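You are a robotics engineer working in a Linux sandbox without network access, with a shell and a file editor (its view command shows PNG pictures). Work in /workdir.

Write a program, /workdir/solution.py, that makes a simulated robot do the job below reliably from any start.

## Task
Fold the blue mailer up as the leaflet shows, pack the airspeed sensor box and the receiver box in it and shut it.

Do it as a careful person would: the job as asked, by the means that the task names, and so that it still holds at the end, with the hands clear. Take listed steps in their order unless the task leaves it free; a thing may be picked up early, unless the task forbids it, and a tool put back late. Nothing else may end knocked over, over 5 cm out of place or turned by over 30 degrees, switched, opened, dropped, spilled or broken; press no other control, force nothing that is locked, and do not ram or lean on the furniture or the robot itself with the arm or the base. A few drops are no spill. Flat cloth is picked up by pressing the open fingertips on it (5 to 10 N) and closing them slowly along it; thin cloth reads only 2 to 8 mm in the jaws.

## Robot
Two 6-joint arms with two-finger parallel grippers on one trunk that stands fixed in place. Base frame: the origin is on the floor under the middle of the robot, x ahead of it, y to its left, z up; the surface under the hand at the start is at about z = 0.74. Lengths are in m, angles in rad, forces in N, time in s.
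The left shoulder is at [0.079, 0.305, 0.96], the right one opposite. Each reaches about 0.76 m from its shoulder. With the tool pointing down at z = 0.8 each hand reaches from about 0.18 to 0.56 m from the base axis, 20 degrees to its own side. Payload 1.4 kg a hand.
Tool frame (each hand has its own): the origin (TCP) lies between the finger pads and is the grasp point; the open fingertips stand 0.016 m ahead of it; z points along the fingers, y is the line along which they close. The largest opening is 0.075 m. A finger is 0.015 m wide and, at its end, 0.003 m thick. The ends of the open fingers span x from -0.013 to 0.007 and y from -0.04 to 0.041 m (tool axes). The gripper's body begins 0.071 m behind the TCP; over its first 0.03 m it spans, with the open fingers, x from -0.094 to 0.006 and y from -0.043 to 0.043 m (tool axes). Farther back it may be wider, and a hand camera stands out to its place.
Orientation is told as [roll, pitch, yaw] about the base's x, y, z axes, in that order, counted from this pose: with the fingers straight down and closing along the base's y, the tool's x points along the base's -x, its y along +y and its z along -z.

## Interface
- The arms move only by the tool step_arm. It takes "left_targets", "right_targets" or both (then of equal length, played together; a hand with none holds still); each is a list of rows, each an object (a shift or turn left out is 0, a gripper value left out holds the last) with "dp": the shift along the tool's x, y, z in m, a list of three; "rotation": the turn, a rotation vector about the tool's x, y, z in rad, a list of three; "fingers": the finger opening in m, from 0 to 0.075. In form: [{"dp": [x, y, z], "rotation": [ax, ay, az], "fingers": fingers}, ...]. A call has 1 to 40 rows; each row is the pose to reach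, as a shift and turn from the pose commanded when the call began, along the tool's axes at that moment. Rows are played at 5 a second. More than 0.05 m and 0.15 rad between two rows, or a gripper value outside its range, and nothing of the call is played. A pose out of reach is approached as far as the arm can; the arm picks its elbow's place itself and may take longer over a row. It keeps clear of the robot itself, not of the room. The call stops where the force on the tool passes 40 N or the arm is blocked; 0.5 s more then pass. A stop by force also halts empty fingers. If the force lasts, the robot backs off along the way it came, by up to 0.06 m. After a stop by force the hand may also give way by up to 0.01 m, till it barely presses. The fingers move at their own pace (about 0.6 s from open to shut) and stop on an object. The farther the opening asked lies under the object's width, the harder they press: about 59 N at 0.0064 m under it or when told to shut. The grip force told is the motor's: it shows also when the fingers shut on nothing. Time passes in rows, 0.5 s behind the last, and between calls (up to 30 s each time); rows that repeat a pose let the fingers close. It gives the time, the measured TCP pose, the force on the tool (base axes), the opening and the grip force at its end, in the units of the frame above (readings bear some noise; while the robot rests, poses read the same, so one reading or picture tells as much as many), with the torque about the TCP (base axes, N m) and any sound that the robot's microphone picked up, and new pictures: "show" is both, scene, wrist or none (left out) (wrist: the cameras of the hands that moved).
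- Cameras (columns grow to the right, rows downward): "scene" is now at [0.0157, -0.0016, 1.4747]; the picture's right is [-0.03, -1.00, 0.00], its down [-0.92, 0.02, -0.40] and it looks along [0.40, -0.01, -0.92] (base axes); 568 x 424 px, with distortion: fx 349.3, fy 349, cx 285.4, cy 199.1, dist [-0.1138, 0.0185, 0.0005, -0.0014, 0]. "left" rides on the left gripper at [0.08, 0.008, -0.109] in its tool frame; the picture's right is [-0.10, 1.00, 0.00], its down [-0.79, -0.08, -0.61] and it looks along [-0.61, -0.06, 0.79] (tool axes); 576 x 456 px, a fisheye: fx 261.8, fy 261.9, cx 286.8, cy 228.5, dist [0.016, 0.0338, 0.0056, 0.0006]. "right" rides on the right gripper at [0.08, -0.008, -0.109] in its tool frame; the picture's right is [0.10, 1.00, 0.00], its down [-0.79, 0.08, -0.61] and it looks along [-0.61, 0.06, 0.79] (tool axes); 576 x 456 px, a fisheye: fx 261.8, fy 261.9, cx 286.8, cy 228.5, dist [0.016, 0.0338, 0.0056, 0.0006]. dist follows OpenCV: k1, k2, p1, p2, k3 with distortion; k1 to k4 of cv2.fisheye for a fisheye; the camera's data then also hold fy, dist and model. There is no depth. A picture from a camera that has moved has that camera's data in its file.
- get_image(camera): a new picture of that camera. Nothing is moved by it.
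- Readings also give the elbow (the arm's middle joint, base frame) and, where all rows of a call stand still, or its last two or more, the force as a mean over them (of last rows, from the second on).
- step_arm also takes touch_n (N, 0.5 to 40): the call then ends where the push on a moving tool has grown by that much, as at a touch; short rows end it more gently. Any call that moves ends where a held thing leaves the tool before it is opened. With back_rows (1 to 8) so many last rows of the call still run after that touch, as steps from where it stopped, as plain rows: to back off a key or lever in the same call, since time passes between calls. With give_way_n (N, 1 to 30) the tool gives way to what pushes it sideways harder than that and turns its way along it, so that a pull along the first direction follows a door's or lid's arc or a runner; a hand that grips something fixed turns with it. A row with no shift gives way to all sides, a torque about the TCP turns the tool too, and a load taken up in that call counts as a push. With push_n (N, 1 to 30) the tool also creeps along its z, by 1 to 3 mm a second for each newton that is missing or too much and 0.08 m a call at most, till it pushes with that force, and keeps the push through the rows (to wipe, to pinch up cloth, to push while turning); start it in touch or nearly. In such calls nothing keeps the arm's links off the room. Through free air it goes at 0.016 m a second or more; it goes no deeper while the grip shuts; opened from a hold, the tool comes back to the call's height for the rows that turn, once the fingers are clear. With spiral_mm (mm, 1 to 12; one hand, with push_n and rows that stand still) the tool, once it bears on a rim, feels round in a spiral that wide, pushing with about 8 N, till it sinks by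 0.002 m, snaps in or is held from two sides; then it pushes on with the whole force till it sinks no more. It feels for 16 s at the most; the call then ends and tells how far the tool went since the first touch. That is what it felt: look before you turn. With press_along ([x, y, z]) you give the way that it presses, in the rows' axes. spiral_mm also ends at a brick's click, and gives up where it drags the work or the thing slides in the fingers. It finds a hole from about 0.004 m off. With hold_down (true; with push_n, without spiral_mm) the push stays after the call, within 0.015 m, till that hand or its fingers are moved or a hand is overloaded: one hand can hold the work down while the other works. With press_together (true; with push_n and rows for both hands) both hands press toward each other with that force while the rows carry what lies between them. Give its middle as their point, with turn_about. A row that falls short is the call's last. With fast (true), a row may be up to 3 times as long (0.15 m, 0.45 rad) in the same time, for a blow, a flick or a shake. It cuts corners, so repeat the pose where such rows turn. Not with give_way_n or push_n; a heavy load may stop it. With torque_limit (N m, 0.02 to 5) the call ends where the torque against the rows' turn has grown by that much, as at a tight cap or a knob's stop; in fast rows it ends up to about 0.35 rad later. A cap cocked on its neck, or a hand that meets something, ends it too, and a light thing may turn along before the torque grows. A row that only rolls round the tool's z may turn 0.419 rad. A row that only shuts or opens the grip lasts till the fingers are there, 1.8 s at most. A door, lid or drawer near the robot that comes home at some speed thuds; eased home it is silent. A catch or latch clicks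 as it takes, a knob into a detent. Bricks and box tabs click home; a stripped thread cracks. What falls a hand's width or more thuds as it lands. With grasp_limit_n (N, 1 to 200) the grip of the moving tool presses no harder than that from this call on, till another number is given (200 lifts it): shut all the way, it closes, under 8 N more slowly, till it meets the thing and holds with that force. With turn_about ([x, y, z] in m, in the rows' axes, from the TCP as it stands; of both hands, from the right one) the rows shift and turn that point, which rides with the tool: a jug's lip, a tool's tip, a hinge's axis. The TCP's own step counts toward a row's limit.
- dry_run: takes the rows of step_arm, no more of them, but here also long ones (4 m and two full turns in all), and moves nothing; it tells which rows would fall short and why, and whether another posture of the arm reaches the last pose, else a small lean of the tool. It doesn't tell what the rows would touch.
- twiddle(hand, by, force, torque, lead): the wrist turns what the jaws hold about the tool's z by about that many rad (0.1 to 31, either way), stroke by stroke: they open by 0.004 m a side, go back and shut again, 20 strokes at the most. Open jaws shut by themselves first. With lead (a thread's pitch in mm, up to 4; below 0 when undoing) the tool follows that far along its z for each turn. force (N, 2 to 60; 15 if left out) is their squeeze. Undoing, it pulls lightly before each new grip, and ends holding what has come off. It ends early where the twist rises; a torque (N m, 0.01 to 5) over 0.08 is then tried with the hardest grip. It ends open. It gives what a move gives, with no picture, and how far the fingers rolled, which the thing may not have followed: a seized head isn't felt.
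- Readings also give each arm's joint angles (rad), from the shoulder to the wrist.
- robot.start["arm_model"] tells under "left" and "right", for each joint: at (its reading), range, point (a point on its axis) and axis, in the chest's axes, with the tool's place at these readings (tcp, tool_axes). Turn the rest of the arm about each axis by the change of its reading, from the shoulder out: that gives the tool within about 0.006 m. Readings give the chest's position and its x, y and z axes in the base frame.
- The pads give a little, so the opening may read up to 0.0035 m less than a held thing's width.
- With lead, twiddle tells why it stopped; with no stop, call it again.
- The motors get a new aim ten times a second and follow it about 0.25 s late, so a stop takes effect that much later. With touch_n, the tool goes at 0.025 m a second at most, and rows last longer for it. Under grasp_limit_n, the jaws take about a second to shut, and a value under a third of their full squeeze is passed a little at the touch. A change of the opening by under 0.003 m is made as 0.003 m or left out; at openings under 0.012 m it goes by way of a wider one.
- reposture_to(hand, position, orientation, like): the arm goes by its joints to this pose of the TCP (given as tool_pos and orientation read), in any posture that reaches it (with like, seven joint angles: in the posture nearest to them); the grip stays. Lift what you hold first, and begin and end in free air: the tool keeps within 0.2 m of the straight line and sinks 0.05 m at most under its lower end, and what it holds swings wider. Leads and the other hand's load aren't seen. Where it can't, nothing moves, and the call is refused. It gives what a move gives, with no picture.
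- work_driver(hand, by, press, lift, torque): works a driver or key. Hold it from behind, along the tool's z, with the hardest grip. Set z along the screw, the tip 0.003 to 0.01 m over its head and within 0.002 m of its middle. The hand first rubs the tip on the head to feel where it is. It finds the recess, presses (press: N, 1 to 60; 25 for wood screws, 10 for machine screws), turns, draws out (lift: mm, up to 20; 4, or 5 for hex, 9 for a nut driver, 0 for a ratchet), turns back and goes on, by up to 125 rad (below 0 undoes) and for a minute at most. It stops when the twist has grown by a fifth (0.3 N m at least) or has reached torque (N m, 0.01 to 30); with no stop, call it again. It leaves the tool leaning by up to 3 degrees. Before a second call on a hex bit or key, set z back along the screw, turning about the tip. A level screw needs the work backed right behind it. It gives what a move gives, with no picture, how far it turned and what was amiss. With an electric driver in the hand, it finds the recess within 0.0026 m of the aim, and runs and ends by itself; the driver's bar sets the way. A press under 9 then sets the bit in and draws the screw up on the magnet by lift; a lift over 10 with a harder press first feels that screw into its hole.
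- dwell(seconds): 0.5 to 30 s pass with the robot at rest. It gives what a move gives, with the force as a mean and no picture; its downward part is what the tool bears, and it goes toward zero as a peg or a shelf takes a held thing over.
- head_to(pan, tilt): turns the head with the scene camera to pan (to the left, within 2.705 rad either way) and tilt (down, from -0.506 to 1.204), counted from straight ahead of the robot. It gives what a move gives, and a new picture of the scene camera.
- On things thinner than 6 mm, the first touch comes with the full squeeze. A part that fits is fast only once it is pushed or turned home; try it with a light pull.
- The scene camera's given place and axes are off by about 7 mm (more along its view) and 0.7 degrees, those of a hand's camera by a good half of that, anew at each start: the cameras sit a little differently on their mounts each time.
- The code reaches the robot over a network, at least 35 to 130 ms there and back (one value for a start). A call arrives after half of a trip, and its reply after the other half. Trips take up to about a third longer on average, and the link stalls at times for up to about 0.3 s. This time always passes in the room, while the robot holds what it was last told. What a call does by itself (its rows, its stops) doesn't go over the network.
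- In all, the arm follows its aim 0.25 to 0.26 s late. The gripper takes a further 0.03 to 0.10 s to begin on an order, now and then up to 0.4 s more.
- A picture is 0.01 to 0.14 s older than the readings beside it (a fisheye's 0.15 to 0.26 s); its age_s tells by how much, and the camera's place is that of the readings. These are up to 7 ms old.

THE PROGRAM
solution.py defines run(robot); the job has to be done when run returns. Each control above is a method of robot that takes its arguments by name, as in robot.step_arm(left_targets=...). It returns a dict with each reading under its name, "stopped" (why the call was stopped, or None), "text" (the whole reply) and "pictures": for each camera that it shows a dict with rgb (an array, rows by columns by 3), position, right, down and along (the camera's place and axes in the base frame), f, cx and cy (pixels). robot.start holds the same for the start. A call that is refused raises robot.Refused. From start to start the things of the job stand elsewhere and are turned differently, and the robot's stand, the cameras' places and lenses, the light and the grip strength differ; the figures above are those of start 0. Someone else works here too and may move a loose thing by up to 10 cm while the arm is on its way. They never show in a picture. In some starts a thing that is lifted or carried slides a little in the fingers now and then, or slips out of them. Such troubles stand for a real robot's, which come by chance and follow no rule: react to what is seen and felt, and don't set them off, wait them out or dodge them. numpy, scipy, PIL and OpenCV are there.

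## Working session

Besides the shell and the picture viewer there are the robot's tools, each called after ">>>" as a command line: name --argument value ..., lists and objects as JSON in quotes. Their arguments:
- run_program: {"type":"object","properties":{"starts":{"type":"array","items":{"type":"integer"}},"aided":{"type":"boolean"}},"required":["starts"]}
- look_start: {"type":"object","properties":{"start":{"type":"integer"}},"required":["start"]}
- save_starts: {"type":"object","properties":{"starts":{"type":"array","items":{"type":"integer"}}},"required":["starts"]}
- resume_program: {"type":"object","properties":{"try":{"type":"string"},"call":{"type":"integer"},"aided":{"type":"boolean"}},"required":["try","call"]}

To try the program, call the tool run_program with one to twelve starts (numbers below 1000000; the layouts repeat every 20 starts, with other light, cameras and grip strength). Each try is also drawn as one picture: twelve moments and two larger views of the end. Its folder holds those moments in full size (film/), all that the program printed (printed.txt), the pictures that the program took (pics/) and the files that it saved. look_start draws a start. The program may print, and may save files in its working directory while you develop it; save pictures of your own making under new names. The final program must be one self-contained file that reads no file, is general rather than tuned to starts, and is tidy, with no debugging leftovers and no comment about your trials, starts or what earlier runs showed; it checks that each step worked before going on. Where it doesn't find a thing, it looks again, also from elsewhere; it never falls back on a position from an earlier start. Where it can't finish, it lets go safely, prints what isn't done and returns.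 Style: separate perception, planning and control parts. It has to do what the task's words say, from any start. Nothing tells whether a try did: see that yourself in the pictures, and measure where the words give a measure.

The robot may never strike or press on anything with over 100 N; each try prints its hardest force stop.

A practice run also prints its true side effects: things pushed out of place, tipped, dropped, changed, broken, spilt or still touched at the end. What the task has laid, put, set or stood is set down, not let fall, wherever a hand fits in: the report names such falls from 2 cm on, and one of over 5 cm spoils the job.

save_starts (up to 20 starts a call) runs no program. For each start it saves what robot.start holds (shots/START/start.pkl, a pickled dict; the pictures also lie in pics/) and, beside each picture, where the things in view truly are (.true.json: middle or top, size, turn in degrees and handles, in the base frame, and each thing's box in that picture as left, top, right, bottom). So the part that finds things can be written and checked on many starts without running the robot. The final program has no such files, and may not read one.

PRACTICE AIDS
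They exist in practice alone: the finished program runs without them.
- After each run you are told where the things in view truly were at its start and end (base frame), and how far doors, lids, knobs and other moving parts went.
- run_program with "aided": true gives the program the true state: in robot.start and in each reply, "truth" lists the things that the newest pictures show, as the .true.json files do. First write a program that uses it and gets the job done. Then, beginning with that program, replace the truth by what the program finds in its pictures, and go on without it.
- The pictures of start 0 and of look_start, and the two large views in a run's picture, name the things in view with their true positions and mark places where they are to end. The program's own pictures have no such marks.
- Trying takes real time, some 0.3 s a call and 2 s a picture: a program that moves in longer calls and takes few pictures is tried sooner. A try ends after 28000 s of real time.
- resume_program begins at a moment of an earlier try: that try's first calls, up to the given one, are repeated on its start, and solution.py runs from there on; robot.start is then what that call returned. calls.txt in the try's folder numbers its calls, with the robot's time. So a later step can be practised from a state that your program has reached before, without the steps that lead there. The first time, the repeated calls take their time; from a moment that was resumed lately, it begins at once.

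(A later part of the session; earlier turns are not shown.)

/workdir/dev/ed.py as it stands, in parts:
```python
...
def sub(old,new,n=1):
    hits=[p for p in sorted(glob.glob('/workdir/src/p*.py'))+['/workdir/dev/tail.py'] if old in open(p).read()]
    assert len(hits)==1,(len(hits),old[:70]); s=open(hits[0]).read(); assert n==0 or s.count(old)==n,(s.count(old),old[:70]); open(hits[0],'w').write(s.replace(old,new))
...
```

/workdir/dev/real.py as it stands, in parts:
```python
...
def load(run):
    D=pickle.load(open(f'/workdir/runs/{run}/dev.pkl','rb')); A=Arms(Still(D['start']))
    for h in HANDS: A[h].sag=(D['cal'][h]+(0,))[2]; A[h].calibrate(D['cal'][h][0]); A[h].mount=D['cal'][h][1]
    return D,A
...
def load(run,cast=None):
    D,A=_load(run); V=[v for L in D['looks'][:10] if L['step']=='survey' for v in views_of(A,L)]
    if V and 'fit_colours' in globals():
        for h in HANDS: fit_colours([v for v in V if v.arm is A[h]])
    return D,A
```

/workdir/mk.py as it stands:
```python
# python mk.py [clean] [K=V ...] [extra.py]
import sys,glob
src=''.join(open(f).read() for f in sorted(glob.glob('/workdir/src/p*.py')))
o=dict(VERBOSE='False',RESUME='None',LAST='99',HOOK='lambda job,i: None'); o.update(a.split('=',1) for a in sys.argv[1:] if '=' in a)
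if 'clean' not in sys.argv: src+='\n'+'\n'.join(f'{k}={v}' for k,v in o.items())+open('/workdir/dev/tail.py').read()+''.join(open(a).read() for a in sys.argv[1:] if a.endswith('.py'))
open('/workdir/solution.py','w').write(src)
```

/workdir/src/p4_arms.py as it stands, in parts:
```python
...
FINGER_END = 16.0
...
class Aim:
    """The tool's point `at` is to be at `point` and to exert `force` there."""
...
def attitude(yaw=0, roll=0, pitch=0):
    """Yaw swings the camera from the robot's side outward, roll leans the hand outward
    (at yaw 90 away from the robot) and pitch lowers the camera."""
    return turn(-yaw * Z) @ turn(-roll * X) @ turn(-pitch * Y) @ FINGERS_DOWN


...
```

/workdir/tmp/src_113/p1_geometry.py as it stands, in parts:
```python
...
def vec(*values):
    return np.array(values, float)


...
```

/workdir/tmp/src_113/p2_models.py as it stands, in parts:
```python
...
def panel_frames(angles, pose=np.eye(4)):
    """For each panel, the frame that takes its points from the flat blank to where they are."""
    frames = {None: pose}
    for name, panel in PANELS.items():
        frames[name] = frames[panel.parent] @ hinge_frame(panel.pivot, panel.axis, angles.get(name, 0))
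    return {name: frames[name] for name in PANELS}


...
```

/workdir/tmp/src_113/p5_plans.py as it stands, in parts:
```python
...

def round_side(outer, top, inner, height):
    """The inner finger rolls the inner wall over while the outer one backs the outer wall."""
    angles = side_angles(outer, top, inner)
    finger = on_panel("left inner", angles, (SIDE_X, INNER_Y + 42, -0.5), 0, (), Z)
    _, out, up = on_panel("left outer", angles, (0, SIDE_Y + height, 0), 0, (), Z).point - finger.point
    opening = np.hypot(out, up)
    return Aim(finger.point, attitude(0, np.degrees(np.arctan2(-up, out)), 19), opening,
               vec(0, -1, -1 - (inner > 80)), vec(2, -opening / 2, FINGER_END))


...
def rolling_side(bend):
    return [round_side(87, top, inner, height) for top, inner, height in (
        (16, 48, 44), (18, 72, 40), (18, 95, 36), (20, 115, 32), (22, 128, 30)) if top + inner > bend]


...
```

```bash
cd /workdir; cat dev/tr.py; cat tmp/t20.py; cat dev/tail.py; ls runs | awk -F_ '{print $1}' | sort | uniq -c | tail -30
```

```text
# python dev/tr.py 078_start0 [from] [to]
import pickle,sys,numpy as np,glob
np.set_printoptions(precision=0,suppress=True,linewidth=220,formatter={'float':lambda x:f'{x:.0f}'})
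D=pickle.load(open(glob.glob(f'/workdir/runs/{sys.argv[1]}')[0]+'/dev.pkl','rb')); a=int(sys.argv[2]) if len(sys.argv)>2 else 0; b=int(sys.argv[3]) if len(sys.argv)>3 else 9999
def ab(n): return {'front':'F','back':'B','lid':'L','tuck':'T'}.get(n) or n[0]+{'outer':'O','top':'P','inner':'I','back ear':'BE','front ear':'FE','wing':'W'}[n.split(' ',1)[1]]
K={};P=None;st=''
for t in D['trace']:
    ch={k:v for k,v in t['ang'].items() if abs(v-K.get(k,0))>=1}; K.update(ch); mv=t['place'] is not None and (P is None or np.abs(t['place']-P).max()>.8)
    if mv: P=t['place']
    if a<=t['n']<=b:
        if t['step']!=st: st=t['step']; print('--',st)
        print(t['n'],f"t{t['time']:.0f}",' '.join(f"{h[0]}{v[0]} m{v[1]}"+(f" f{v[2]}" if np.abs(v[2]).max()>.5 else '')+(f" F{v[5]}" if len(v)>5 and np.abs(v[5]-v[2]).max()>1.5 else '')+f" w{v[3]:.0f}"+(f" g{v[4]:.0f}" if np.isscalar(v[4]) and v[3]>1 and v[4]>1.5 else '') for h,v in t['hands'].items()),'|',f'({P[0]:.0f} {P[1]:.0f} {P[2]:.1f})' if mv else '',f"tilt{t['tilt']:.0f}" if t['tilt'] else '',' '.join(f'{ab(k)}={v:.0f}' for k,v in ch.items()))
import pickle,sys,glob,numpy as np
for run in sys.argv[1:]:
  for d in sorted(glob.glob(f'/workdir/runs/{run}*')):
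    D=pickle.load(open(d+'/dev.pkl','rb')); line=d[-11:].replace('start','')
    for h in ('left','right'):
        K={}; out=[]; T=D['trace']; prev=None
        for i,t in enumerate(T):
            K.update(t['ang'])
            if t['step']!='fold_side '+h or h not in t['hands']: continue
            v=t['hands'][h]; st=f"{K.get(h+' top',0):.0f}/{K.get(h+' inner',0):.0f}"+(f"t{t['tilt']:.0f}" if t['tilt'] else '')
            z=v[0][2]; f=v[2][2]
            if abs(z-17)<.1 and abs(f)<.1 and v[3]<13 and (v[4] or 0)>15: out.append(f"sq {st}")
            if abs(z-36)<.1 and abs(f)<.1 and 12.5<v[3]<16: out.append(f"up {st} m{v[1][2]:.0f}")
            if f<-7 and v[3]<11: 
                if prev!=i-1: out.append('P')
                out[-1]=f"P{-f:.0f}>{st}"; prev=i
        line+=f" || {h[0]}: "+' '.join(out)
    print(line)

# ---------------- dev tail ----------------
import pickle,time,traceback,glob,os
np.set_printoptions(precision=1,suppress=True,linewidth=200)
NAMES={'front wall':'front','back wall':'back','lid':'lid','tuck flap':'tuck'}
for w_ in HANDS:
    for k_,v_ in (('outer wall','outer'),('wall top','top'),('inner wall','inner'),('back ear','back ear'),('front ear','front ear'),('lid wing','wing')): NAMES[w_+' '+k_]=w_+' '+v_
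def ab(n): return {'front':'F','back':'B','lid':'L','tuck':'T'}.get(n) or n[0]+{'outer':'O','top':'P','inner':'I','back ear':'BE','front ear':'FE','wing':'W'}[n.split(' ',1)[1]]
def true_mailer(T):
    m=T.get('blue mailer'); P={NAMES[k[12:]]:t for k,t in T.items() if k[12:] in NAMES and k.startswith('blue mailer') and 'now' in t}; a={k:t['now'] for k,t in P.items()}
    if not m: return None,a
    A=[(0,0)];B=[m['centre'][:2]]
    for n,p in {'front':(-56.4,0),'back':(56.4,0),'left outer':(0,93.2),'right outer':(0,-93.2)}.items():
        if n in P and 'pivot' in P[n]: A.append(p); B.append(P[n]['pivot'][:2])
    A=np.array(A,float);B=1000*np.array(B); yaw=(m['yaw']+180)%180-90
    if len(A)>2:
        u=A-A.mean(0); b=B-B.mean(0); yaw=np.clip(np.degrees(np.arctan2((u[:,0]*b[:,1]-u[:,1]*b[:,0]).sum(),(u*b).sum())),yaw-.5,yaw+.5)
    place=np.r_[B.mean(0)-turn(yaw*Z)[:2,:2]@A.mean(0),yaw]
    for n,s,kids in (('back',1,('lid','left back ear','right back ear')),('front',-1,('left front ear','right front ear'))):
        v=[apply(inv(flat_frame(*place)),1000*np.array(P[k]['pivot'])-740*Z) for k in kids if k in P and 'pivot' in P[k]]
        if n not in a and v and not m['tilt']: a[n]=float(np.degrees(np.arctan2(v[0][2]-1.3,s*v[0][0]-56.4)).round())
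    return place,a
class Spy:
    def __init__(s,robot): s.robot=robot; s.start=robot.start; s.Refused=robot.Refused; s.n=0; s.truth={}; s.trace=[]; s.time=0
    def __getattr__(s,name):
        def f(**kw):
            s.n+=1; r=getattr(s.robot,name)(**kw); s.truth.update({t['name']:t for t in r.get('truth',[])}); s.time=r.get('time',s.time)
            odd=[l[:110] for l in r['text'].split('\n') if 'reach' in l or 'heard' in l and 'click, click' not in l or 'stop' in l.lower()]
            if odd: print('  !!',s.n,odd)
            if r.get('stopped') and 'held thing' not in r['stopped']: print('  STOP',{k:v for k,v in r.items() if k.startswith(('left','right')) and k.endswith(('pos','tion','force','angles','elbow'))})
            s.last=r; return r
        return f
def fmt(a,keys=None): return ' '.join(f'{ab(k)}={v:.0f}' for k,v in a.items() if (k in keys if keys is not None else abs(v)>=1))
DEV=dict(G=np.eye(4),looks=[],states={},step='',known={},trace=[])
def shot(v): return dict(hand=v.arm.hand,pic={**v.picture,'rgb':cv2.imencode('.png',v.picture['rgb'])[1]},arms={a.hand:(a.reading,a.joints,a.opening) for a,_,_ in v.stance})
_views=Bench.views
def views(s,hands=HANDS):
    spy=s.arms.robot; spy.truth={}; V=_views(s,hands)
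    for v in V: v.shot=shot(v); v.truth=dict(spy.truth)
    DEV['looks'].append(dict(step=DEV['step'],n=spy.n,shots=[v.shot for v in V],truth=dict(spy.truth),prior=s.mailer and (s.mailer.place,dict(s.mailer.angles)),doubts=dict(s.doubts),items=[i.place for i in s.items],tool={h:s.arms[h].tool for h in HANDS},known=dict(DEV['known'])))
    return V
Bench.views=views
def gauged(place):
    M=DEV['G']@flat_frame(*place); return vec(M[0,3],M[1,3],turn_vector(M[:3,:3])[2])
_look=Bench.look
def look(s,V):
    doubts=dict(s.doubts); before=s.mailer.place; d=_look(s,V); spy=s.arms.robot; T={k:t for v in V for k,t in v.truth.items()}; place,ang=true_mailer(T); DEV['known'].update(ang)
    DEV['looks'][-1].update(result=(s.mailer.place,dict(s.mailer.angles)),shots=[v.shot for v in V],truth=T); note=''
    if place is not None:
        e=s.mailer.place-gauged(place); bad={k:v for k,v in ang.items() if abs(s.mailer[k]-v)>6 and k[-3:] not in ('top','ner')}
        if norm(e*[1,1,2])>6: note+=f' PLACE-ERR{e}'
        if bad: note+=' TRUE '+fmt(bad,bad)+' EST '+fmt(s.mailer.angles,bad)
    DEV['line']=f"({s.mailer.place[0]:.0f} {s.mailer.place[1]:.0f} {s.mailer.place[2]:.0f}) "+fmt({**s.mailer.angles,**ang},doubts)
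    if (note and (len(V)>1 or doubts or 'PLACE' in note)) or VERBOSE: print(f'  look {spy.n}',note)
    return d
Bench.look=look
_play=Arms.play
def play(s,paths,**k):
    _play(s,paths,**k); spy=s.robot; place,ang=true_mailer({t['name']:t for t in spy.last.get('truth',[])}); DEV['known'].update(ang)
    DEV['trace'].append(dict(step=DEV['step'],n=spy.n,time=spy.time,place=None if place is None else gauged(place),ang=ang,tilt=spy.truth.get('blue mailer',{}).get('tilt'),
        hands={h:(s[h].aim.point,s[h].miss,s[h].aim.force,s[h].opening,spy.last.get(h+'_finger_force'),s[h].aim.force-np.linalg.solve(s[h].softness,s[h].miss),s[h].tool) for h in paths},items={n:spy.truth[n] for n in ('airspeed sensor box','receiver box') if n in spy.truth}))
Arms.play=play
def run(robot):
    spy=Spy(robot); first=0
    if RESUME:
        name=RESUME[0] if isinstance(RESUME[0],str) else [n for n in RESUME if n[0].split('start')[1]==os.getcwd().split('start')[1]][0]
        name,n=RESUME if isinstance(name,str) else name
        old=pickle.load(open(f'/workdir/runs/{name}/dev.pkl','rb')); spy.start=old['start']; job=Job(spy); spy.n=n
        DEV.update(G=old['G'],states={k:v for k,v in old['states'].items() if k<=spy.n}); first,state=DEV['states'][spy.n]; thaw(job,state)
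    else: job=Job(spy)
    DEV['start']={k:v for k,v in spy.start.items() if k!='pictures'}
    try:
        for i in range(first,first+LAST):
            DEV['states'][spy.n]=(i,freeze(job)); step=HOOK(job,i-first) or next(job.open_steps(),None)
            if not step: print('DONE',spy.n,f't{spy.time:.0f}'); break
            DEV['step']=step[0].__name__+''.join(' '+getattr(a,'colour',str(a)) for a in step[1:]); n0=spy.n; DEV['line']=''
            try: job.attempt(*step)
            finally: print(f'{DEV["step"]} @{n0}',DEV['line'])
            if step[0].__name__=='survey' and job.mailer:
                place,_=true_mailer(spy.truth)
                if place is not None: DEV['G']=job.mailer.pose@inv(flat_frame(*place))
        DEV['states'][spy.n]=(i+1,freeze(job))
    except Exception as e: print('FAILED',spy.n,repr(e),'' if isinstance(e,Trouble) else traceback.format_exc()[-900:])
    finally:
        DEV['cal']={h:(job.arms[h].errors,job.arms[h].mount,job.arms[h].sag) for h in HANDS}; DEV['clear']=job.clear; pickle.dump(DEV,open('dev.pkl','wb'))
def plain(o):
    if isinstance(o,(Aim,Row,Mailer,Item)): return ('@',type(o).__name__,{k:plain(v) for k,v in vars(o).items() if k!='frames'})
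    if isinstance(o,Counter): return copy(o)
    if isinstance(o,list): return [plain(v) for v in o]
    if isinstance(o,dict): return {k:plain(v) for k,v in o.items()}
    return copy(o)
def rich(o):
    if isinstance(o,tuple) and len(o)==3 and isinstance(o[0],str) and o[0]=='@': return globals()[o[1]](**{k:rich(v) for k,v in o[2].items()})
    if isinstance(o,(Counter,set)): return copy(o)
    if isinstance(o,list): return [rich(v) for v in o]
    if isinstance(o,dict): return {k:rich(v) for k,v in o.items()}
    return o
def freeze(job): return plain({k:v for k,v in vars(job).items() if k!='arms'}),{h:plain({k:v for k,v in vars(job.arms[h]).items() if 'chain' not in k}) for h in HANDS},job.arms.clicks
def thaw(job,state):
    vars(job).update(rich(state[0])); job.arms.clicks=state[2]
    for h in HANDS: vars(job.arms[h]).update(rich(state[1][h])); job.arms[h].calibrate(job.arms[h].errors)
      4 089
      4 090
      1 091
      1 092
      1 093
      1 094
      1 095
      1 096
      1 097
      1 098
      1 099
      1 100
      1 101
      1 102
      1 103
      1 104
      8 105
     12 106
      1 107
     12 108
      1 109
      1 110
      1 111
      1 112
     12 113
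     12 114
      4 115
      1 116
      1 117
     12 118
```

```bash
cd /workdir; cat src/p4_arms.py
```

```text
# ----------------------------------------------------------------------------------------
# Control
# ----------------------------------------------------------------------------------------

DRIVEN_JOINTS = [0, 1, 3, 4, 5, 6]
JOINT_STIFFNESS = vec(80, 80, 80, 12, 12, 10) * 1000 * np.pi / 180   # N mm per degree
JOINT_LAG = vec(0.12, 0.25, 0.25, 0.2, 0.18, 0.16)                   # by which friction holds a joint back
MOST_LEAD = 140.0, 23.5                                              # of command over tool, lest it count as blocked
READY_JOINTS = vec(15, 25, 100, 35, 80, 0)
ZEROED_JOINTS = vec(0, 53, 134, -6, 75, 1)                           # where the tool's read position is best
FINGER_END = 16.0
CAMERA = vec(80, 0, -109)
TRUNK_X = 200.0                                                      # a camera nearer than this may meet the trunk


class Chain:
    """Kinematics of one arm in the table frame."""

    def __init__(self, start, hand):
        model = start["arm_model"][hand]
        chest = frame(nearest_turn(np.transpose(start["chest axes"])),
                      1000 * np.array(start["chest position"]) - TABLE_HEIGHT * Z)
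        self.reference = np.degrees(model["at"])[DRIVEN_JOINTS]
        self.points = apply(chest, 1000 * np.array(model["point"])[DRIVEN_JOINTS])
        axes = np.array(model["axis"])[DRIVEN_JOINTS] @ chest[:3, :3].T
        self.axes = axes / norm(axes, axis=1, keepdims=True)
        self.tool = chest @ frame(nearest_turn(np.transpose(model["tool_axes"])),
                                  1000 * np.array(model["tcp"]))
        self.low, self.high = np.degrees(model["range"])[DRIVEN_JOINTS].T

    def corrected(self, offsets, shift):
        """The chain that gives the true tool frame from joint readings with these offsets."""
        drift = self.forward(ZEROED_JOINTS + offsets)[0] - self.forward(ZEROED_JOINTS)[0]
        move, chain = frame(origin=shift - drift[:3, 3]), copy(self)
        chain.reference, chain.points, chain.tool = self.reference - offsets, apply(move, self.points), move @ self.tool
        return chain

    def forward(self, joints):
        """The tool frame, and a point and the direction of each joint axis."""
        link, points, axes = np.eye(4), [], []
        for point, axis, angle in zip(self.points, self.axes, joints - self.reference):
            points.append(apply(link, point))
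            axes.append(link[:3, :3] @ axis)
            link = link @ hinge_frame(point, axis, angle)
        return link @ self.tool, np.array(points), np.array(axes)

    def inverse(self, tool, joints, at=(0, 0, 0), margin=0.0):
        """Joints for a tool frame. Near a joint limit the tool leans so that its point `at` stays.

        Also returns how far that point misses and by how much the tool leans.
        """
        low, high = self.low + margin, self.high - margin
        low[2] += 4 * max(margin, 0)    # a nearly straight elbow is erratic
        goal, weight = apply(tool, at), vec(1, 1, 1, 0.35, 0.35, 0.35)
        for _ in range(60):
            now, points, axes = self.forward(joints)
            point = apply(now, at)
            error = np.r_[goal - point, turn_vector(tool[:3, :3] @ now[:3, :3].T)]
            jacobian = np.vstack([np.radians(np.cross(axes, point - points)).T, axes.T])
            free = np.ones(6, bool)
            while True:
                moving = jacobian * weight[:, None] * free
                step = np.linalg.solve(moving.T @ moving + 1e-5 * np.eye(6), moving.T @ (error * weight))
                stuck = ((joints <= low) & (step < 0)) | ((joints >= high) & (step > 0))
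                if not stuck.any():
                    break
                free &= ~stuck
            step *= 15 / max(np.abs(step).max(), 15)
            before, joints = joints, np.clip(joints + step, low, high)
            if np.abs(joints - before).max() < 1e-3:
                break
        return joints, norm(error[:3]), norm(error[3:])


@dataclass
class Aim:
    """The tool's point `at` is to be at `point` and to exert `force` there."""
    point: np.ndarray
    attitude: np.ndarray
    opening: float = 0.0
    force: np.ndarray = field(default_factory=lambda: np.zeros(3))
    at: np.ndarray = field(default_factory=lambda: FINGER_END * Z)

    @property
    def tool(self):
        return frame(self.attitude, self.point - self.attitude @ self.at)

    def moved(self, transform):
        rotation = transform[:3, :3]
        return Aim(apply(transform, self.point), rotation @ self.attitude, self.opening,
                   rotation @ self.force, self.at)

    def for_hand(self, hand):
        flip = vec(1, SIGN[hand], 1)
        return Aim(self.point * flip, self.attitude * flip * flip[:, None], self.opening,
                   self.force * flip, self.at * flip)

    def pushing(self, *force):
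        return replace(self, force=vec(*force))

    def opened(self, opening):
        return replace(self, opening=opening)

    def shifted(self, *shift):
        """The same pose elsewhere, in free air."""
        return replace(self, point=self.point + shift, force=np.zeros(3))

    def landing(self):
        """Aims that come down gently on this one."""
        return [self.shifted(0, 0, height) for height in (20, 9, 5, 1)] + [self]

    def backed(self, distance):
        return self.shifted(*(-distance * self.attitude[:, 2]))

    def steps_to(self, goal, stride):
        """Evenly spaced aims from here to the goal."""
        start = apply(self.tool, goal.at)
        swing = turn_vector(self.attitude.T @ goal.attitude)
        count = 1 + int(max(norm(goal.point - start) / stride, norm(swing) / max(0.21 * stride, 2),
                            norm((goal.tool - self.tool)[:3, 3]) / 35, norm(goal.force - self.force) / 3))
        return [Aim(start + t * (goal.point - start), self.attitude @ turn(t * swing),
                    self.opening + t * (goal.opening - self.opening),
                    self.force + t * (goal.force - self.force), goal.at)
                for t in np.arange(1, count + 1) / count]


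def attitude(yaw=0, roll=0, pitch=0):
    """Yaw swings the camera from the robot's side outward, roll leans the hand outward
    (at yaw 90 away from the robot) and pitch lowers the camera."""
    return turn(-yaw * Z) @ turn(-roll * X) @ turn(-pitch * Y) @ FINGERS_DOWN


def aim(x, y, z, yaw=0, roll=0, pitch=0, opening=0.0):
    return Aim(vec(x, y, z), attitude(yaw, roll, pitch), opening)


@dataclass
class Row:
    """An aim, the joints for it and the way they last turned, and the frame to command."""
    aim: Aim
    joints: np.ndarray
    heading: np.ndarray
    command: np.ndarray

    def split_to(self, row):
        """The next row, with more before it if it is too far for one."""
        step = inv(self.command) @ row.command
        shift, swing = step[:3, 3], turn_vector(step[:3, :3])
        count = 1 + int(max(norm(shift) / 48, norm(swing) / 8.4))
        return [replace(row, command=self.command @ frame(turn(t * swing), t * shift))
                for t in np.arange(1, count + 1) / count]


class Arm:
    """What is known of one arm: its last command, its readings and their errors."""

    def __init__(self, start, hand):
        self.hand, self.read_chain = hand, Chain(start, hand)
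        self.mount = np.zeros(6)          # shift and turn of the camera on its mount
        self.gains = np.ones(3)           # of the camera's red, green and blue
        self.sag = 0.0                    # how much lower the fingers are felt to be than the camera tells
        self.calibrate(np.zeros(12))
        self.note(start)
        self.anchor(self.opening)
        self.adrift = False               # whether the robot's command may differ from the last row

    def calibrate(self, errors):
        """Errors: of the six joint readings, of the arm's place and of the camera's turn about the fingertips."""
        self.errors = errors.copy()
        self.chain = self.read_chain.corrected(errors[:6], errors[6:9] - self.sag * Z)

    def note(self, reply):
        hand = self.hand
        self.reading = frame(Rotation.from_euler("xyz", reply[hand + "_orientation"]).as_matrix() @ FINGERS_DOWN,
                             1000 * np.array(reply[hand + "_tool_pos"]) - TABLE_HEIGHT * Z)
        rough = np.degrees(reply[hand + "_joint angles"])[DRIVEN_JOINTS]
        self.joints = self.read_chain.inverse(self.reading, rough, margin=-3)[0]
        self.opening = 1000 * reply[hand + "_gripper_width"]

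    def anchor(self, opening):
        """Takes the place where the arm is for the one that it was told."""
        tool = self.tool
        here = Aim(apply(tool, FINGER_END * Z), tool[:3, :3], opening)
        self.last, self.adrift = Row(here, self.joints, np.zeros(6), self.reading), True

    def skip_to(self, goal):
        """Takes an aim for the last one, for the robot to find its own way there."""
        joints = self.chain.inverse(goal.tool, READY_JOINTS, goal.at, margin=6)[0]
        self.last, self.adrift = Row(goal, joints, np.zeros(6), self.read_chain.forward(joints)[0]), True

    def restate(self):
        """Brings the last aim in line with a new calibration."""
        tool = self.chain.forward(self.last.joints)[0]
        self.last.aim = replace(self.aim, point=apply(tool, self.aim.at), attitude=tool[:3, :3])

    @property
    def tool(self):
        return self.chain.forward(self.joints)[0]

    @property
    def aim(self):
        return self.last.aim

    @property
    def miss(self):
        return apply(self.tool, self.aim.at) - self.aim.point

    @property
    def softness(self):
        """By how many mm the aimed point gives way to each N."""
        tool, points, axes = self.chain.forward(self.joints)
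        levers = np.cross(axes, apply(tool, self.aim.at) - points)
        return levers.T * np.radians(1 / JOINT_STIFFNESS) @ levers + 0.8 * np.eye(3)

    def reaches(self, goal, lean=3):
        _, miss, leaning = self.chain.inverse(goal.tool, READY_JOINTS, goal.at, margin=6)
        return miss < 2 and leaning < lean and apply(goal.tool, CAMERA)[0] > TRUNK_X

    def plan(self, aims, stride):
        """Rows that take the soft joints through the aims, against their friction and the forces."""
        rows = [self.last]
        for goal in aims:
            for step in rows[-1].aim.steps_to(goal, stride):
                joints, miss, lean = self.chain.inverse(step.tool, rows[-1].joints, step.at, margin=6)
                if miss > 5 or lean > 25:
                    raise Trouble(f"a place is out of the {self.hand} arm's reach")
                tool, points, axes = self.chain.forward(joints)
                torque = np.cross(axes, apply(tool, step.at) - points) @ step.force
                heading = np.clip(rows[-1].heading + 2 * (joints - rows[-1].joints), -1, 1)
                lead = torque / JOINT_STIFFNESS
                lead /= max(1, norm(np.radians(lead) @ np.cross(axes, tool[:3, 3] - points)) / MOST_LEAD[0],
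                            norm(lead @ axes) / MOST_LEAD[1])
                told = np.clip(joints + lead + heading * JOINT_LAG, self.chain.low + 1, self.chain.high - 1)
                rows += rows[-1].split_to(Row(step, joints, heading, self.read_chain.forward(told)[0]))
        return rows[1:]


class Arms:
    """Plays aims, given in the table frame, on both arms."""

    def __init__(self, robot):
        self.robot = robot
        self.arm = {hand: Arm(robot.start, hand) for hand in HANDS}
        self.clicks = 0

    def __getitem__(self, hand):
        return self.arm[hand]

    def call(self, control, **options):
        try:
            reply = getattr(self.robot, control)(**options)
        except self.robot.Refused as refusal:
            raise Trouble(f"refused: {refusal}") from refusal
        if control != "get_image":
            for arm in self.arm.values():
                arm.note(reply)
        self.clicks += sum(line.count("click") for line in reply["text"].splitlines() if "heard" in line)
        return reply

    def picture(self, hand):
        return self.call("get_image", camera=hand)["pictures"][hand]

    def wait(self, seconds):
        self.call("dwell", seconds=seconds)

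    def play(self, paths, stride=30, rest=1, holding=False, **options):
        """Moves each named hand through its aims and rests for some rows.

        Unless the hand is `holding` something, it goes on when a thing leaves its fingers.
        """
        plans = {hand: self[hand].plan(aims, stride) for hand, aims in paths.items()}
        count = max(map(len, plans.values())) + rest
        plans = {hand: plan + plan[-1:] * (count - len(plan)) for hand, plan in plans.items()}
        while count:
            reply = self.send({hand: plan[:40] for hand, plan in plans.items()}, **options)
            done, stop = min(count, 40), reply["stopped"] or ("out of reach" in reply["text"] and "a row fell short")
            if stop:
                moving = list(plans)
                if reply["stopped"]:    # a stop takes the command off the resting hand, too
                    plans = {hand: plans.get(hand, [self[hand].last] * count) for hand in HANDS}
                for hand in plans:
                    self[hand].anchor(self[hand].opening if hand in moving and not holding else self[hand].aim.opening)
                if holding or "held thing" not in stop:
                    raise Trouble(stop)
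                done = min(int(re.search(r"row (\d+)", stop).group(1)), done) - 1
                ways = {hand: self[hand].last.split_to(plan[done]) for hand, plan in plans.items()}
                longest = max(map(len, ways.values()))
                plans = {hand: way + way[-1:] * (longest - len(way)) + plans[hand][done + 1:]
                         for hand, way in ways.items()}
            else:
                plans = {hand: plan[done:] for hand, plan in plans.items()}
            count = max(map(len, plans.values()))

    def track(self, hand, aims, limit, mask=np.eye(3), **options):
        """Goes from aim to aim, adding up to `limit` to their force as the hand is found to lag."""
        arm, extra = self[hand], np.zeros(3)
        for goal, part in zip(aims, np.broadcast_to(mask, (len(aims), 3, 3))):
            self.play({hand: [replace(goal, force=goal.force + part @ extra)]}, rest=0, **options)
            extra = part @ extra - 0.7 * np.linalg.pinv(part @ arm.softness @ part, 1e-3) @ arm.miss
            extra *= limit / max(norm(extra), limit)

    def send(self, plans, **options):
        for hand, plan in plans.items():
            origin = inv(self[hand].last.command)
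            steps = [(origin @ row.command, row.aim.opening) for row in plan]
            options[hand + "_targets"] = [
                dict(dp=(step[:3, 3] / 1000).tolist(), rotation=np.radians(turn_vector(step[:3, :3])).tolist(),
                     fingers=float(np.clip(opening, 0, 75)) / 1000) for step, opening in steps]
        reply = self.call("step_arm", show="none", **options)
        for hand, plan in plans.items():
            self[hand].last = plan[-1]
        return reply

    def resync(self, hand):
        """Tells the arm its last command outright; rows are relative and lose it at a stop."""
        command = self[hand].last.command
        self.call("reposture_to", hand=hand, position=((command[:3, 3] + TABLE_HEIGHT * Z) / 1000).tolist(),
                  orientation=Rotation.from_matrix(command[:3, :3] @ FINGERS_DOWN).as_euler("xyz").tolist(),
                  like=np.insert(np.radians(self[hand].last.joints), 2, 0).tolist())
        self[hand].adrift = False
```

```bash
cd /workdir; cat > tmp/t24.py <<'E'
import pickle,sys,glob,numpy as np,os
for run in sys.argv[1:]:
  for d in sorted(glob.glob(f'/workdir/runs/{run}*')):
    if not os.path.exists(d+'/dev.pkl'): continue
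    D=pickle.load(open(d+'/dev.pkl','rb')); line=d[-11:].replace('start','')
    for h in ('left','right'):
        K={}; out=[]; T=D['trace']; on=0
        for i,t in enumerate(T):
            K.update(t['ang'])
            if t['step']!='fold_side '+h or h not in t['hands']: continue
            v=t['hands'][h]; z=v[0][2]
            if not on and 105<z<112 and v[3]>55 and K.get(h+' outer',0)>60: on=1
            if 0<on<7:
                out.append(f"{K.get(h+' top',0):.0f}/{K.get(h+' inner',0):.0f}"+(f"({v[1][1]*(1 if h=='left' else -1):.0f},{v[1][2]:.0f})" if on<4 else '')); on+=1
        line+=f" || {h[0]}: "+' '.join(out)
    print(line)
E
python tmp/t24.py 106 108 113 115 118
```

```text
106_27 || l: 10/31(-1,2) 14/38(-1,1) 32/46(-3,4) 52/51 80/51 85/66 || r: 12/16(0,-0) 25/25(2,-1) 50/25(-1,2) 74/24 99/23 99/43
106_28 || l: 11/31(1,4) 14/36(-0,4) 32/44(-3,6) 52/51 78/52 90/59 || r: 21/18(0,3) 29/23(1,3) 53/25(-2,4) 81/23 99/26 98/54
106_29 || l: 10/26(1,0) 17/35(1,1) 41/38(-2,4) 67/38 87/39 90/57 || r: 15/12(0,-2) 34/19(3,-3) 59/19(0,2) 82/18 99/22 99/47
106_30 || l: 10/28(-0,1) 16/36(1,1) 40/39(-2,3) 64/41 88/40 89/58 || r: 15/12(1,-1) 34/19(3,-1) 60/19(0,2) 86/18 99/25 99/49
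106_31 || l: 10/27(-0,3) 15/35(-1,4) 35/39(-4,7) 58/43 84/41 88/58 || r: 13/14(-1,0) 32/22(2,-1) 56/22(-1,3) 83/20 99/26 99/48
106_32 || l: 11/27(-1,3) 16/34(-1,4) 34/39(-4,7) 59/42 82/40 87/58 || r: 13/29(-1,1) 19/37(-1,0) 40/40(-2,4) 64/41 91/38 99/53
106_33 || l: 10/25(-0,2) 17/34(2,0) 41/36(-1,4) 67/37 89/37 90/59 || r: 15/12(-1,-0) 34/20(2,-2) 59/19(-1,2) 85/17 99/24 99/46
106_34 || l: 12/12(0,-3) 37/20(3,-6) 60/19(-2,2) 85/18 88/39 88/60 || r: 22/16(-0,2) 30/20(0,1) 54/22(-2,4) 80/21 99/24 99/46
106_35 || l: 9/27(-0,2) 16/37(1,-0) 39/39(-1,3) 61/41 85/41 87/58 || r: 15/13(0,-0) 35/20(3,-2) 61/19(-2,3) 86/18 99/26 99/47
106_36 || l: 10/30(1,2) 14/38(0,1) 32/45(-2,4) 50/51 74/54 79/68 || r: 
106_37 || l: 10/28(0,2) 15/36(-1,4) 36/40(-4,6) 62/42 88/40 90/57 || r: 15/22(-1,2) 23/30(1,1) 46/32(-1,3) 73/32 98/29 99/49
106_38 || l: 10/28(-0,3) 15/36(-0,3) 36/40(-3,6) 60/43 86/41 88/54 || r: 13/16(-1,-1) 27/24(3,-3) 52/24(-0,1) 76/23 99/24 99/43
108_27 || l: 10/30(1,2) 15/37(-0,1) 34/43(-3,5) 56/47 81/48 87/60 || r: 13/17(2,-2) 26/25(2,-2) 50/26(-0,2) 75/25 99/23 99/40
108_29 || l: 10/28(-1,1) 17/38(1,-1) 41/39(-3,4) 66/41 87/42 88/58 || r: 13/14(0,-1) 29/22(4,-2) 55/22(-0,2) 80/21 99/25 99/47
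108_36 || l: 10/29(0,2) 15/36(1,1) 35/42(-2,4) 55/45 79/48 84/65 || r: 13/14(1,-1) 34/22(3,-4) 59/21(-1,2) 86/20 98/31 98/50
108_39 || l: 10/28(-0,2) 17/37(0,0) 40/40(-1,3) 62/41 83/44 87/62 || r: 13/13(-0,-0) 32/21(3,-1) 59/19(-2,3) 83/19 99/23 99/45
108_40 || l: 10/28(-1,3) 15/36(0,3) 35/41(-2,6) 59/43 84/41 89/56 || r: 28/15(0,1) 33/18(0,2) 56/21(-2,4) 84/20 99/26 99/50
108_41 || l: 10/27(1,1) 16/36(1,1) 41/39(-2,2) 65/40 87/41 89/59 || r: 14/14(-1,-0) 33/21(2,-2) 59/21(-1,2) 81/20 99/25 99/48
108_42 || l: 10/26(0,1) 18/36(1,-0) 42/39(-1,3) 64/40 85/43 87/62 || r: 13/14(1,-2) 32/21(4,-3) 58/21(0,1) 84/20 99/23 99/44
108_43 || l: 10/26(-0,1) 17/36(1,0) 42/38(-2,2) 64/39 88/40 89/57 || r: 16/22(-1,1) 25/30(1,-1) 50/32(-2,2) 74/31 99/29 99/47
108_44 || l: 9/26(0,1) 18/37(2,-1) 40/39(-2,3) 63/40 84/45 87/60 || r: 15/11(2,-2) 38/17(5,-5) 62/16(-1,2) 87/16 99/24 99/46
108_45 || l: 10/28(0,2) 15/36(1,1) 38/40(-1,4) 61/43 87/41 89/57 || r: 12/16(0,-2) 31/24(3,-3) 57/23(-0,1) 82/22 99/25 99/46
108_46 || l: 9/28(-1,0) 18/39(-0,-2) 39/40(-2,3) 60/43 86/42 89/60 || r: 13/12(1,-1) 35/18(4,-4) 57/18(0,2) 80/17 99/21 99/44
108_47 || l: 10/32(-0,3) 15/38(-2,3) 32/45(-5,5) 54/49 79/50 86/62 || r: 10/30(1,2) 14/36(-1,3) 29/45(-3,6) 50/50 73/52 94/51
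113_48 || l: 10/27(-1,1) 17/37(2,-1) 41/38(-2,3) 65/38 87/40 91/61 || r: 14/10(1,-1) 36/17(2,-1) 61/17(-0,3) 86/16 99/25 99/49
113_49 || l: 9/29(1,1) 16/38(1,0) 41/42(-2,2) 64/42 88/43 89/61 || r: 10/20(1,0) 25/29(3,-2) 49/29(-1,3) 74/28 99/26 99/45
113_50 || l: 11/28(2,3) 16/35(0,3) 40/39(-3,5) 64/41 85/44 83/65 || r: 13/16(-0,1) 29/25(2,0) 55/24(-1,3) 81/23 99/27 98/52
113_51 || l: 10/25(0,2) 17/35(-0,1) 39/38(-3,4) 61/39 87/39 91/53 || r: 12/12(-0,-0) 34/20(2,-2) 60/20(-1,3) 84/19 99/27 99/48
113_52 || l: 11/30(0,2) 15/36(-1,2) 36/42(-4,4) 60/44 83/43 88/58 || r: 15/14(-0,-1) 35/22(2,-4) 59/21(0,2) 85/20 99/29 98/50
113_53 || l: 10/26(1,-1) 18/36(2,-2) 42/37(-1,3) 69/37 88/39 89/59 || r: 14/12(2,0) 34/19(4,-3) 60/19(-0,2) 85/17 99/24 99/46
113_54 || l: 9/26(-0,1) 20/36(2,-1) 44/38(-1,2) 65/38 87/43 89/62 || r: 14/15(-0,-1) 32/22(3,-3) 56/22(-2,3) 82/21 99/24 99/46
113_55 || l: 10/26(0,2) 16/36(1,0) 39/39(-3,3) 61/41 83/42 87/58 || r: 12/12(-1,0) 32/20(2,-1) 60/19(-1,3) 86/18 99/26 99/47
113_56 || l: 10/31(0,2) 15/39(0,-1) 36/43(-2,2) 56/46 81/48 84/65 || r: 15/11(2,0) 36/17(4,-2) 61/16(-2,5) 88/16 99/23 99/45
113_57 || l: 10/30(-0,2) 14/37(-0,4) 32/44(-3,7) 57/47 80/48 90/56 || r: 14/15(-0,-1) 30/23(2,-1) 56/22(-2,2) 83/21 99/27 99/50
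113_58 || l: 9/27(-1,-1) 19/37(-0,-2) 40/39(-3,4) 64/40 88/43 89/60 || r: 17/13(2,-1) 30/20(3,-2) 55/20(-0,2) 80/19 99/22 99/44
113_59 || l: 10/29(-1,3) 15/38(0,2) 35/43(-2,5) 56/47 82/46 88/63 || r: 14/17(2,-2) 28/25(4,-2) 55/24(-1,3) 81/24 99/27 99/48
15_107 || l: 10/29(0,3) 15/37(1,1) 36/42(-2,4) 57/44 85/43 87/60 || r: 14/12(1,-1) 32/19(3,-3) 57/19(-1,1) 79/18 99/19 99/43
115_67 || l: 10/27(-0,1) 16/37(0,-1) 38/39(-3,4) 61/42 84/42 86/61 || r: 12/12(0,-1) 34/19(3,-4) 56/18(-0,3) 81/18 99/19 99/44
115_71 || l: 10/30(-0,4) 16/38(-1,2) 36/41(-4,6) 61/43 85/42 89/56 || r: 20/14(0,2) 33/21(2,-1) 58/21(-1,3) 84/20 99/28 99/49
115_87 || l: 9/26(-0,1) 17/37(1,-1) 39/40(-2,2) 62/41 86/45 87/60 || r: 14/11(-0,-1) 33/18(3,-3) 58/18(0,0) 83/17 99/20 99/44
118_72 || l: 10/33(0,4) 13/38(-2,6) 20/55(-3,7) 21/85 19/109 17/130 || r: 
118_73 || l: 10/28(1,2) 15/36(-0,2) 37/40(-4,5) 62/42 86/41 89/55 || r: 11/28(1,2) 17/37(2,0) 39/40(-1,4) 64/41 88/39 99/48
118_74 || l: 9/27(0,0) 18/38(2,-1) 42/40(-1,2) 65/41 88/40 89/61 || r: 13/13(0,-0) 31/20(3,-2) 57/20(-1,3) 80/19 99/24 99/47
118_75 || l: 9/28(-2,2) 15/38(1,0) 38/41(-3,3) 58/44 85/44 89/60 || r: 13/13(0,-1) 33/20(4,-3) 58/19(-2,4) 82/19 99/24 99/43
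118_76 || l: 10/30(-0,2) 15/37(-0,1) 33/44(-3,4) 53/48 80/48 84/62 || r: 15/14(1,1) 34/21(2,-2) 59/21(-0,2) 86/18 98/25 98/50
118_77 || l: 11/29(-1,2) 16/36(-0,3) 37/40(-4,6) 62/42 88/40 91/53 || r: 12/18(-0,2) 24/27(2,0) 52/27(-2,2) 78/26 99/26 99/48
118_78 || l: 10/28(1,2) 16/36(1,2) 38/39(-3,5) 63/42 88/40 90/58 || r: 13/18(-0,-0) 24/27(1,-1) 47/28(-1,2) 71/27 99/26 99/43
118_79 || l: 10/27(-0,2) 17/37(3,-0) 40/38(-3,5) 63/40 85/44 88/62 || r: 15/12(3,1) 31/19(5,-2) 60/18(-1,3) 84/18 99/26 99/48
118_80 || l: 13/20(1,-0) 25/30(-0,-1) 48/30(-3,4) 73/29 82/41 87/61 || r: 18/14(1,1) 31/21(2,1) 56/21(-0,3) 84/19 99/27 99/48
118_81 || l: 10/25(-0,1) 19/36(0,-0) 45/36(-3,3) 68/37 89/41 91/60 || r: 21/15(0,2) 31/22(1,1) 57/21(-1,3) 82/21 99/24 99/48
118_82 || l: 10/27(1,1) 17/36(3,-1) 42/38(-0,3) 64/39 87/41 88/60 || r: 14/11(1,-2) 34/18(3,-3) 61/17(-2,2) 85/16 99/22 99/46
118_83 || l: 10/30(0,2) 15/37(1,1) 36/42(-2,3) 58/44 86/45 89/61 || r: 11/19(1,-1) 28/28(2,-3) 53/28(-2,2) 77/28 99/28 99/46
```

```bash
cd /workdir; python dev/tr.py 118_start74 220 238 | cut -c1-200; python dev/tr.py 118_start74 259 280 | cut -c1-200;  python dev/tr.py 118_start73 259 280 | cut -c1-200
```

```text
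-- fold_side left
221 t531 r[408 -27 103] m[2 1 1] w0 |   
223 t532 r[423 -25 25] m[1 0 1] w0 |   
224 t536 r[423 -25 5] m[-6 -4 -5] f[0 0 -22] w0 |   
226 t539 l[390 254 30] m[-2 1 -1] w50 |   
228 t542 l[391 242 0] m[-1 -5 2] f[1 -10 -4] w51 g4 |   
229 t546 l[390 258 82] m[-0 0 -0] w50 |   lI=14
231 t548 r[423 -25 5] m[-2 -1 -1] f[0 0 -13] w0 |   
232 t550 l[396 257 8] m[-1 1 -0] w0 |   
233 t553 l[399 209 53] m[-2 -1 -1] f[0 -0 1] w0 |   lI=25 lP=8 lO=15
234 t555 l[387 99 109] m[-1 0 0] f[0 -1 -0] w70 |   lP=9 lI=27 lO=82
235 t556 l[388 77 93] m[-1 2 -1] f[0 -1 -1] w61 |   lP=18 lI=38 lFE=100 lO=91 lBE=98
236 t558 l[389 71 75] m[-1 -1 2] f[0 -1 -1] w55 |   lP=42 lFE=100 lI=40
237 t559 l[389 72 58] m[-0 -3 4] f[0 -1 -2] w44 |   lP=65 lFE=98 lI=41 lBE=97
238 t560 l[388 80 44] m[1 -4 5] f[0 -1 -2] w36 |   lFE=96 lP=88 lI=40 lBE=95
-- fold_side right
260 t598 l[399 66 103] m[1 -0 0] w0 |   F=88
262 t599 l[414 66 25] m[1 0 0] w0 |   
263 t603 l[414 66 5] m[-5 4 -2] f[0 0 -22] w0 |   
265 t606 r[418 -215 30] m[0 0 -0] w50 |   B=88
267 t609 r[418 -203 0] m[-1 5 -1] f[-1 10 -4] w51 g4 |   
268 t613 r[419 -219 79] m[0 0 -1] w50 |   rI=6 rP=5 rO=2
270 t615 l[414 66 5] m[-2 1 1] f[0 0 -13] w0 |   
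271 t617 r[426 -217 8] m[-1 0 -0] w0 |   
272 t620 r[422 -170 53] m[-1 1 -2] f[-0 0 1] w0 |   rI=12 rP=13 rO=19
273 t622 r[395 -63 109] m[-0 -0 -0] f[-0 1 -0] w70 |   rO=86
274 t623 r[394 -40 93] m[-0 -3 -2] f[-0 1 -1] w61 |   rP=31 rI=20 rO=90
275 t625 r[393 -34 75] m[0 1 3] f[-0 1 -1] w55 |   rP=57
276 t626 r[393 -36 58] m[0 2 4] f[-0 1 -2] w47 |   rP=80 rI=19
277 t627 r[394 -43 44] m[0 4 6] f[-0 1 -2] F[0 1 -4] w35 |   rP=99 rI=24
278 t628 r[394 -51 36] m[1 4 6] f[-0 1 -2] F[1 1 -4] w24 g3 |   rI=47 rBE=94
279 t631 r[395 -63 17] m[2 4 -0] f[0 0 -3] w28 |   rI=60 rBE=92
280 t633 l[412 62 25] m[0 -3 2] w0 r[395 -69 17] m[0 5 -4] f[0 0 -3] F[-0 -1 -1] w40 | (412 14 4.9)  rFE=90 rI=54 rO=89 rP=98 rBE=90
-- fold_side right
260 t598 l[399 -0 103] m[0 1 -0] w0 |   B=88
262 t599 l[414 0 25] m[0 0 -1] w0 |   
263 t602 l[414 0 5] m[-6 4 -3] f[0 0 -22] w0 |   
265 t606 r[417 -281 30] m[-0 -1 1] w50 |   
267 t609 r[416 -270 0] m[-0 5 0] f[-1 10 -4] w51 g4 |   
268 t613 r[417 -286 80] m[1 -0 -1] w50 |   rI=14 rP=1
270 t615 l[414 0 5] m[-2 1 -0] f[0 0 -13] w0 |   
271 t617 r[423 -284 8] m[-0 0 -0] w0 |   
272 t620 r[420 -237 53] m[-1 0 -2] f[-0 0 1] w0 |   rI=24 rP=9 rO=15
273 t622 r[394 -129 109] m[2 -1 2] f[-0 1 -0] w70 |   rP=11 rI=28 rO=80
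274 t623 r[392 -107 93] m[2 -2 0] f[-0 1 -1] w60 |   rP=17 rI=37 rO=90
275 t625 r[392 -101 75] m[2 1 4] f[-0 1 -1] w54 |   rP=39 rI=40
276 t626 r[392 -103 58] m[2 3 3] f[-0 1 -2] w46 |   rP=64 rI=41
277 t627 r[393 -110 44] m[2 4 5] f[-0 1 -2] w36 |   rP=88 rI=39
278 t628 r[393 -118 36] m[2 3 5] f[-0 1 -2] F[0 1 -4] w25 g2 |   rP=99 rI=48
279 t631 r[394 -130 17] m[2 4 -1] f[0 0 -3] w28 |   rI=61 rBE=92
280 t633 l[411 -5 25] m[2 -1 2] w0 r[394 -136 17] m[-1 4 -5] f[0 0 -3] F[-0 -1 -1] w40 | (409 -52 4.3)  rFE=90 rI=56 rO=89 rP=98 rBE=90
```

```bash
cd /workdir
cat > tmp/e1.py <<'E'
import sys; sys.path.insert(0,'/workdir/dev')
from ed import *
sub('''def round_side(outer, top, inner, height):
    """The inner finger rolls the inner wall over while the outer one backs the outer wall."""''','''def round_side(outer, top, inner, height, pull=0.0):
    """The inner finger rolls the inner wall over while the outer one backs the outer wall.

    A pull along the inner wall makes the crease on top yield before the inner wall's own.
    """''')
sub('''    return Aim(finger.point, attitude(0, np.degrees(np.arctan2(-up, out)), 19), opening,
               vec(0, -1, -1 - (inner > 80)), vec(2, -opening / 2, FINGER_END))''','''    force = vec(0, -1, -1 - (inner > 80)) + pull * panel_frames(angles)["left inner"][:3, 1]
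    return Aim(finger.point, attitude(0, np.degrees(np.arctan2(-up, out)), 19), opening, force, vec(2, -opening / 2, FINGER_END))''')
sub('''    return [round_side(87, top, inner, height) for top, inner, height in (
        (16, 48, 44), (18, 72, 40), (18, 95, 36), (20, 115, 32), (22, 128, 30)) if top + inner > bend]''','''    return [round_side(87, top, inner, *rest) for top, inner, *rest in (
        (16, 48, 44, 1.5), (18, 72, 40, 1.5), (18, 95, 36, 1.2), (20, 115, 32, 0.6), (22, 128, 30, 0)) if top + inner > bend]''')
E
python tmp/e1.py; python mk.py LAST=2 "RESUME=('118_start72',239)"; cat dev/ed.py
```

```text
import glob
def sub(old,new,n=1):
    hits=[p for p in sorted(glob.glob('/workdir/src/p*.py'))+['/workdir/dev/tail.py'] if old in open(p).read()]
    assert len(hits)==1,(len(hits),old[:70]); s=open(hits[0]).read(); assert n==0 or s.count(old)==n,(s.count(old),old[:70]); open(hits[0],'w').write(s.replace(old,new))
def between(a,b,new):
    "replaces from the start of a up to the start of b"
    hits=[p for p in sorted(glob.glob('/workdir/src/p*.py'))+['/workdir/dev/tail.py'] if a in open(p).read()]
    assert len(hits)==1,(len(hits),a[:70]); s=open(hits[0]).read(); assert s.count(a)==1,a; i=s.index(a); j=s.index(b,i+1) if b else len(s); open(hits[0],'w').write(s[:i]+new+s[j:])
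```

>>> resume_program --try "118_start72" --call 239 --aided true

```text
start 72: the program ran to its end; ended at 701 s after 78 calls; force stops 0; side effects: none; picture: runs/119_start72/film.png
truly, at the start (base frame, m): blue mailer middle [0.314, -0.046, 0.741], turned -128.0 degrees; airspeed sensor box middle [0.536, 0.044, 0.749], turned 97.0 degrees; blue mailer inside top [0.317, -0.048, 0.743], turned -128.0 degrees; receiver box middle [0.479, -0.325, 0.749], turned -4.0 degrees; leading edge strip middle [0.367, 0.375, 0.765], turned 0.0 degrees; spruce stringer middle [0.367, 0.422, 0.758], turned 0.0 degrees; carbon tube middle [0.367, 0.462, 0.759], turned 0.0 degrees; strip holder middle [0.367, 0.38, 0.75], turned -90.0 degrees; trailing edge strip middle [0.367, 0.312, 0.76], turned 0.0 degrees; battery pack middle [0.357, -0.465, 0.75], turned -86.0 degrees; clamp bar middle [0.337, -0.615, 0.746], turned -90.0 degrees; autopilot middle [0.462, -0.465, 0.748], turned -180.0 degrees; blue mailer left front ear middle [0.316, 0.098, 0.741], turned to -0.0 degrees (shut 90.0, open 0.0); peg strip middle [0.337, -0.765, 0.749], turned -90.0 degrees; blue mailer left inner wall middle [0.433, 0.108, 0.741], turned to 0.0 degrees (shut 90.0, open 0.0); blue mailer left wall top middle [0.412, 0.081, 0.741], turned to 0.0 degrees (shut 90.0, open 0.0)
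truly, at the end (base frame, m): blue mailer middle [0.406, -0.044, 0.741], turned -90.0 degrees; airspeed sensor box middle [0.534, 0.185, 0.749], turned -180.0 degrees; blue mailer inside top [0.41, -0.044, 0.743], turned -90.0 degrees; receiver box middle [0.502, -0.324, 0.749], turned 1.0 degrees; blue mailer right wall top middle [0.406, -0.134, 0.805], turned to 80.3 degrees (shut 90.0, open 0.0); blue mailer left wall top middle [0.405, 0.046, 0.805], turned to 79.4 degrees (shut 90.0, open 0.0); blue mailer right lid wing middle [0.467, -0.149, 0.86], turned to 0.1 degrees (shut 90.0, open 0.0); blue mailer left lid wing middle [0.464, 0.062, 0.86], turned to 1.6 degrees (shut 90.0, open 0.0); blue mailer right outer wall middle [0.406, -0.137, 0.773], turned to 89.6 degrees (shut 90.0, open 0.0); blue mailer right inner wall middle [0.406, -0.13, 0.775], turned to 98.9 degrees (shut 90.0, open 0.0); blue mailer left outer wall middle [0.405, 0.05, 0.773], turned to 89.6 degrees (shut 90.0, open 0.0); blue mailer left inner wall middle [0.405, 0.043, 0.775], turned to 99.8 degrees (shut 90.0, open 0.0); blue mailer front wall middle [0.349, -0.044, 0.773], turned to 89.3 degrees (shut 90.0, open 0.0); blue mailer lid middle [0.466, -0.043, 0.859], turned to -1.5 degrees (shut 90.0, open 0.0); blue mailer tuck flap middle [0.469, -0.043, 0.942], turned to 0.2 degrees (shut 90.0, open 0.0); trailing edge strip middle [0.367, 0.312, 0.76], turned 0.0 degrees
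truly, parts that move: blue mailer left front ear turns from 90 (shut) to 0 (open) degrees: -0 at the start, -13.8 to 165 on the way, 89.5 at the end; blue mailer left inner wall turns from 90 (shut) to 0 (open) degrees: 0 at the start, 0 to 111.7 on the way, 99.8 at the end; blue mailer left wall top turns from 90 (shut) to 0 (open) degrees: 0 at the start, 0 to 92.1 on the way, 79.4 at the end; blue mailer right back ear turns from 90 (shut) to 0 (open) degrees: 0 at the start, -13.6 to 157 on the way, 89.5 at the end; blue mailer right outer wall turns from 90 (shut) to 0 (open) degrees: -0 at the start, -6.1 to 90.5 on the way, 89.6 at the end; blue mailer back wall turns from 90 (shut) to 0 (open) degrees: -0 at the start, -0 to 88.9 on the way, 88.9 at the end; blue mailer right lid wing turns from 90 (shut) to 0 (open) degrees: 0 at the start, 0 to 0.1 on the way, 0.1 at the end; blue mailer right wall top turns from 90 (shut) to 0 (open) degrees: 0 at the start, -0.2 to 99 on the way, 80.3 at the end
  look 279  TRUE rFE=89 EST rFE=97
fold_side left @239 (409 -44 -0) B=87 F=88 lO=90
fold_side right @279 (407 -44 1) rO=90
```

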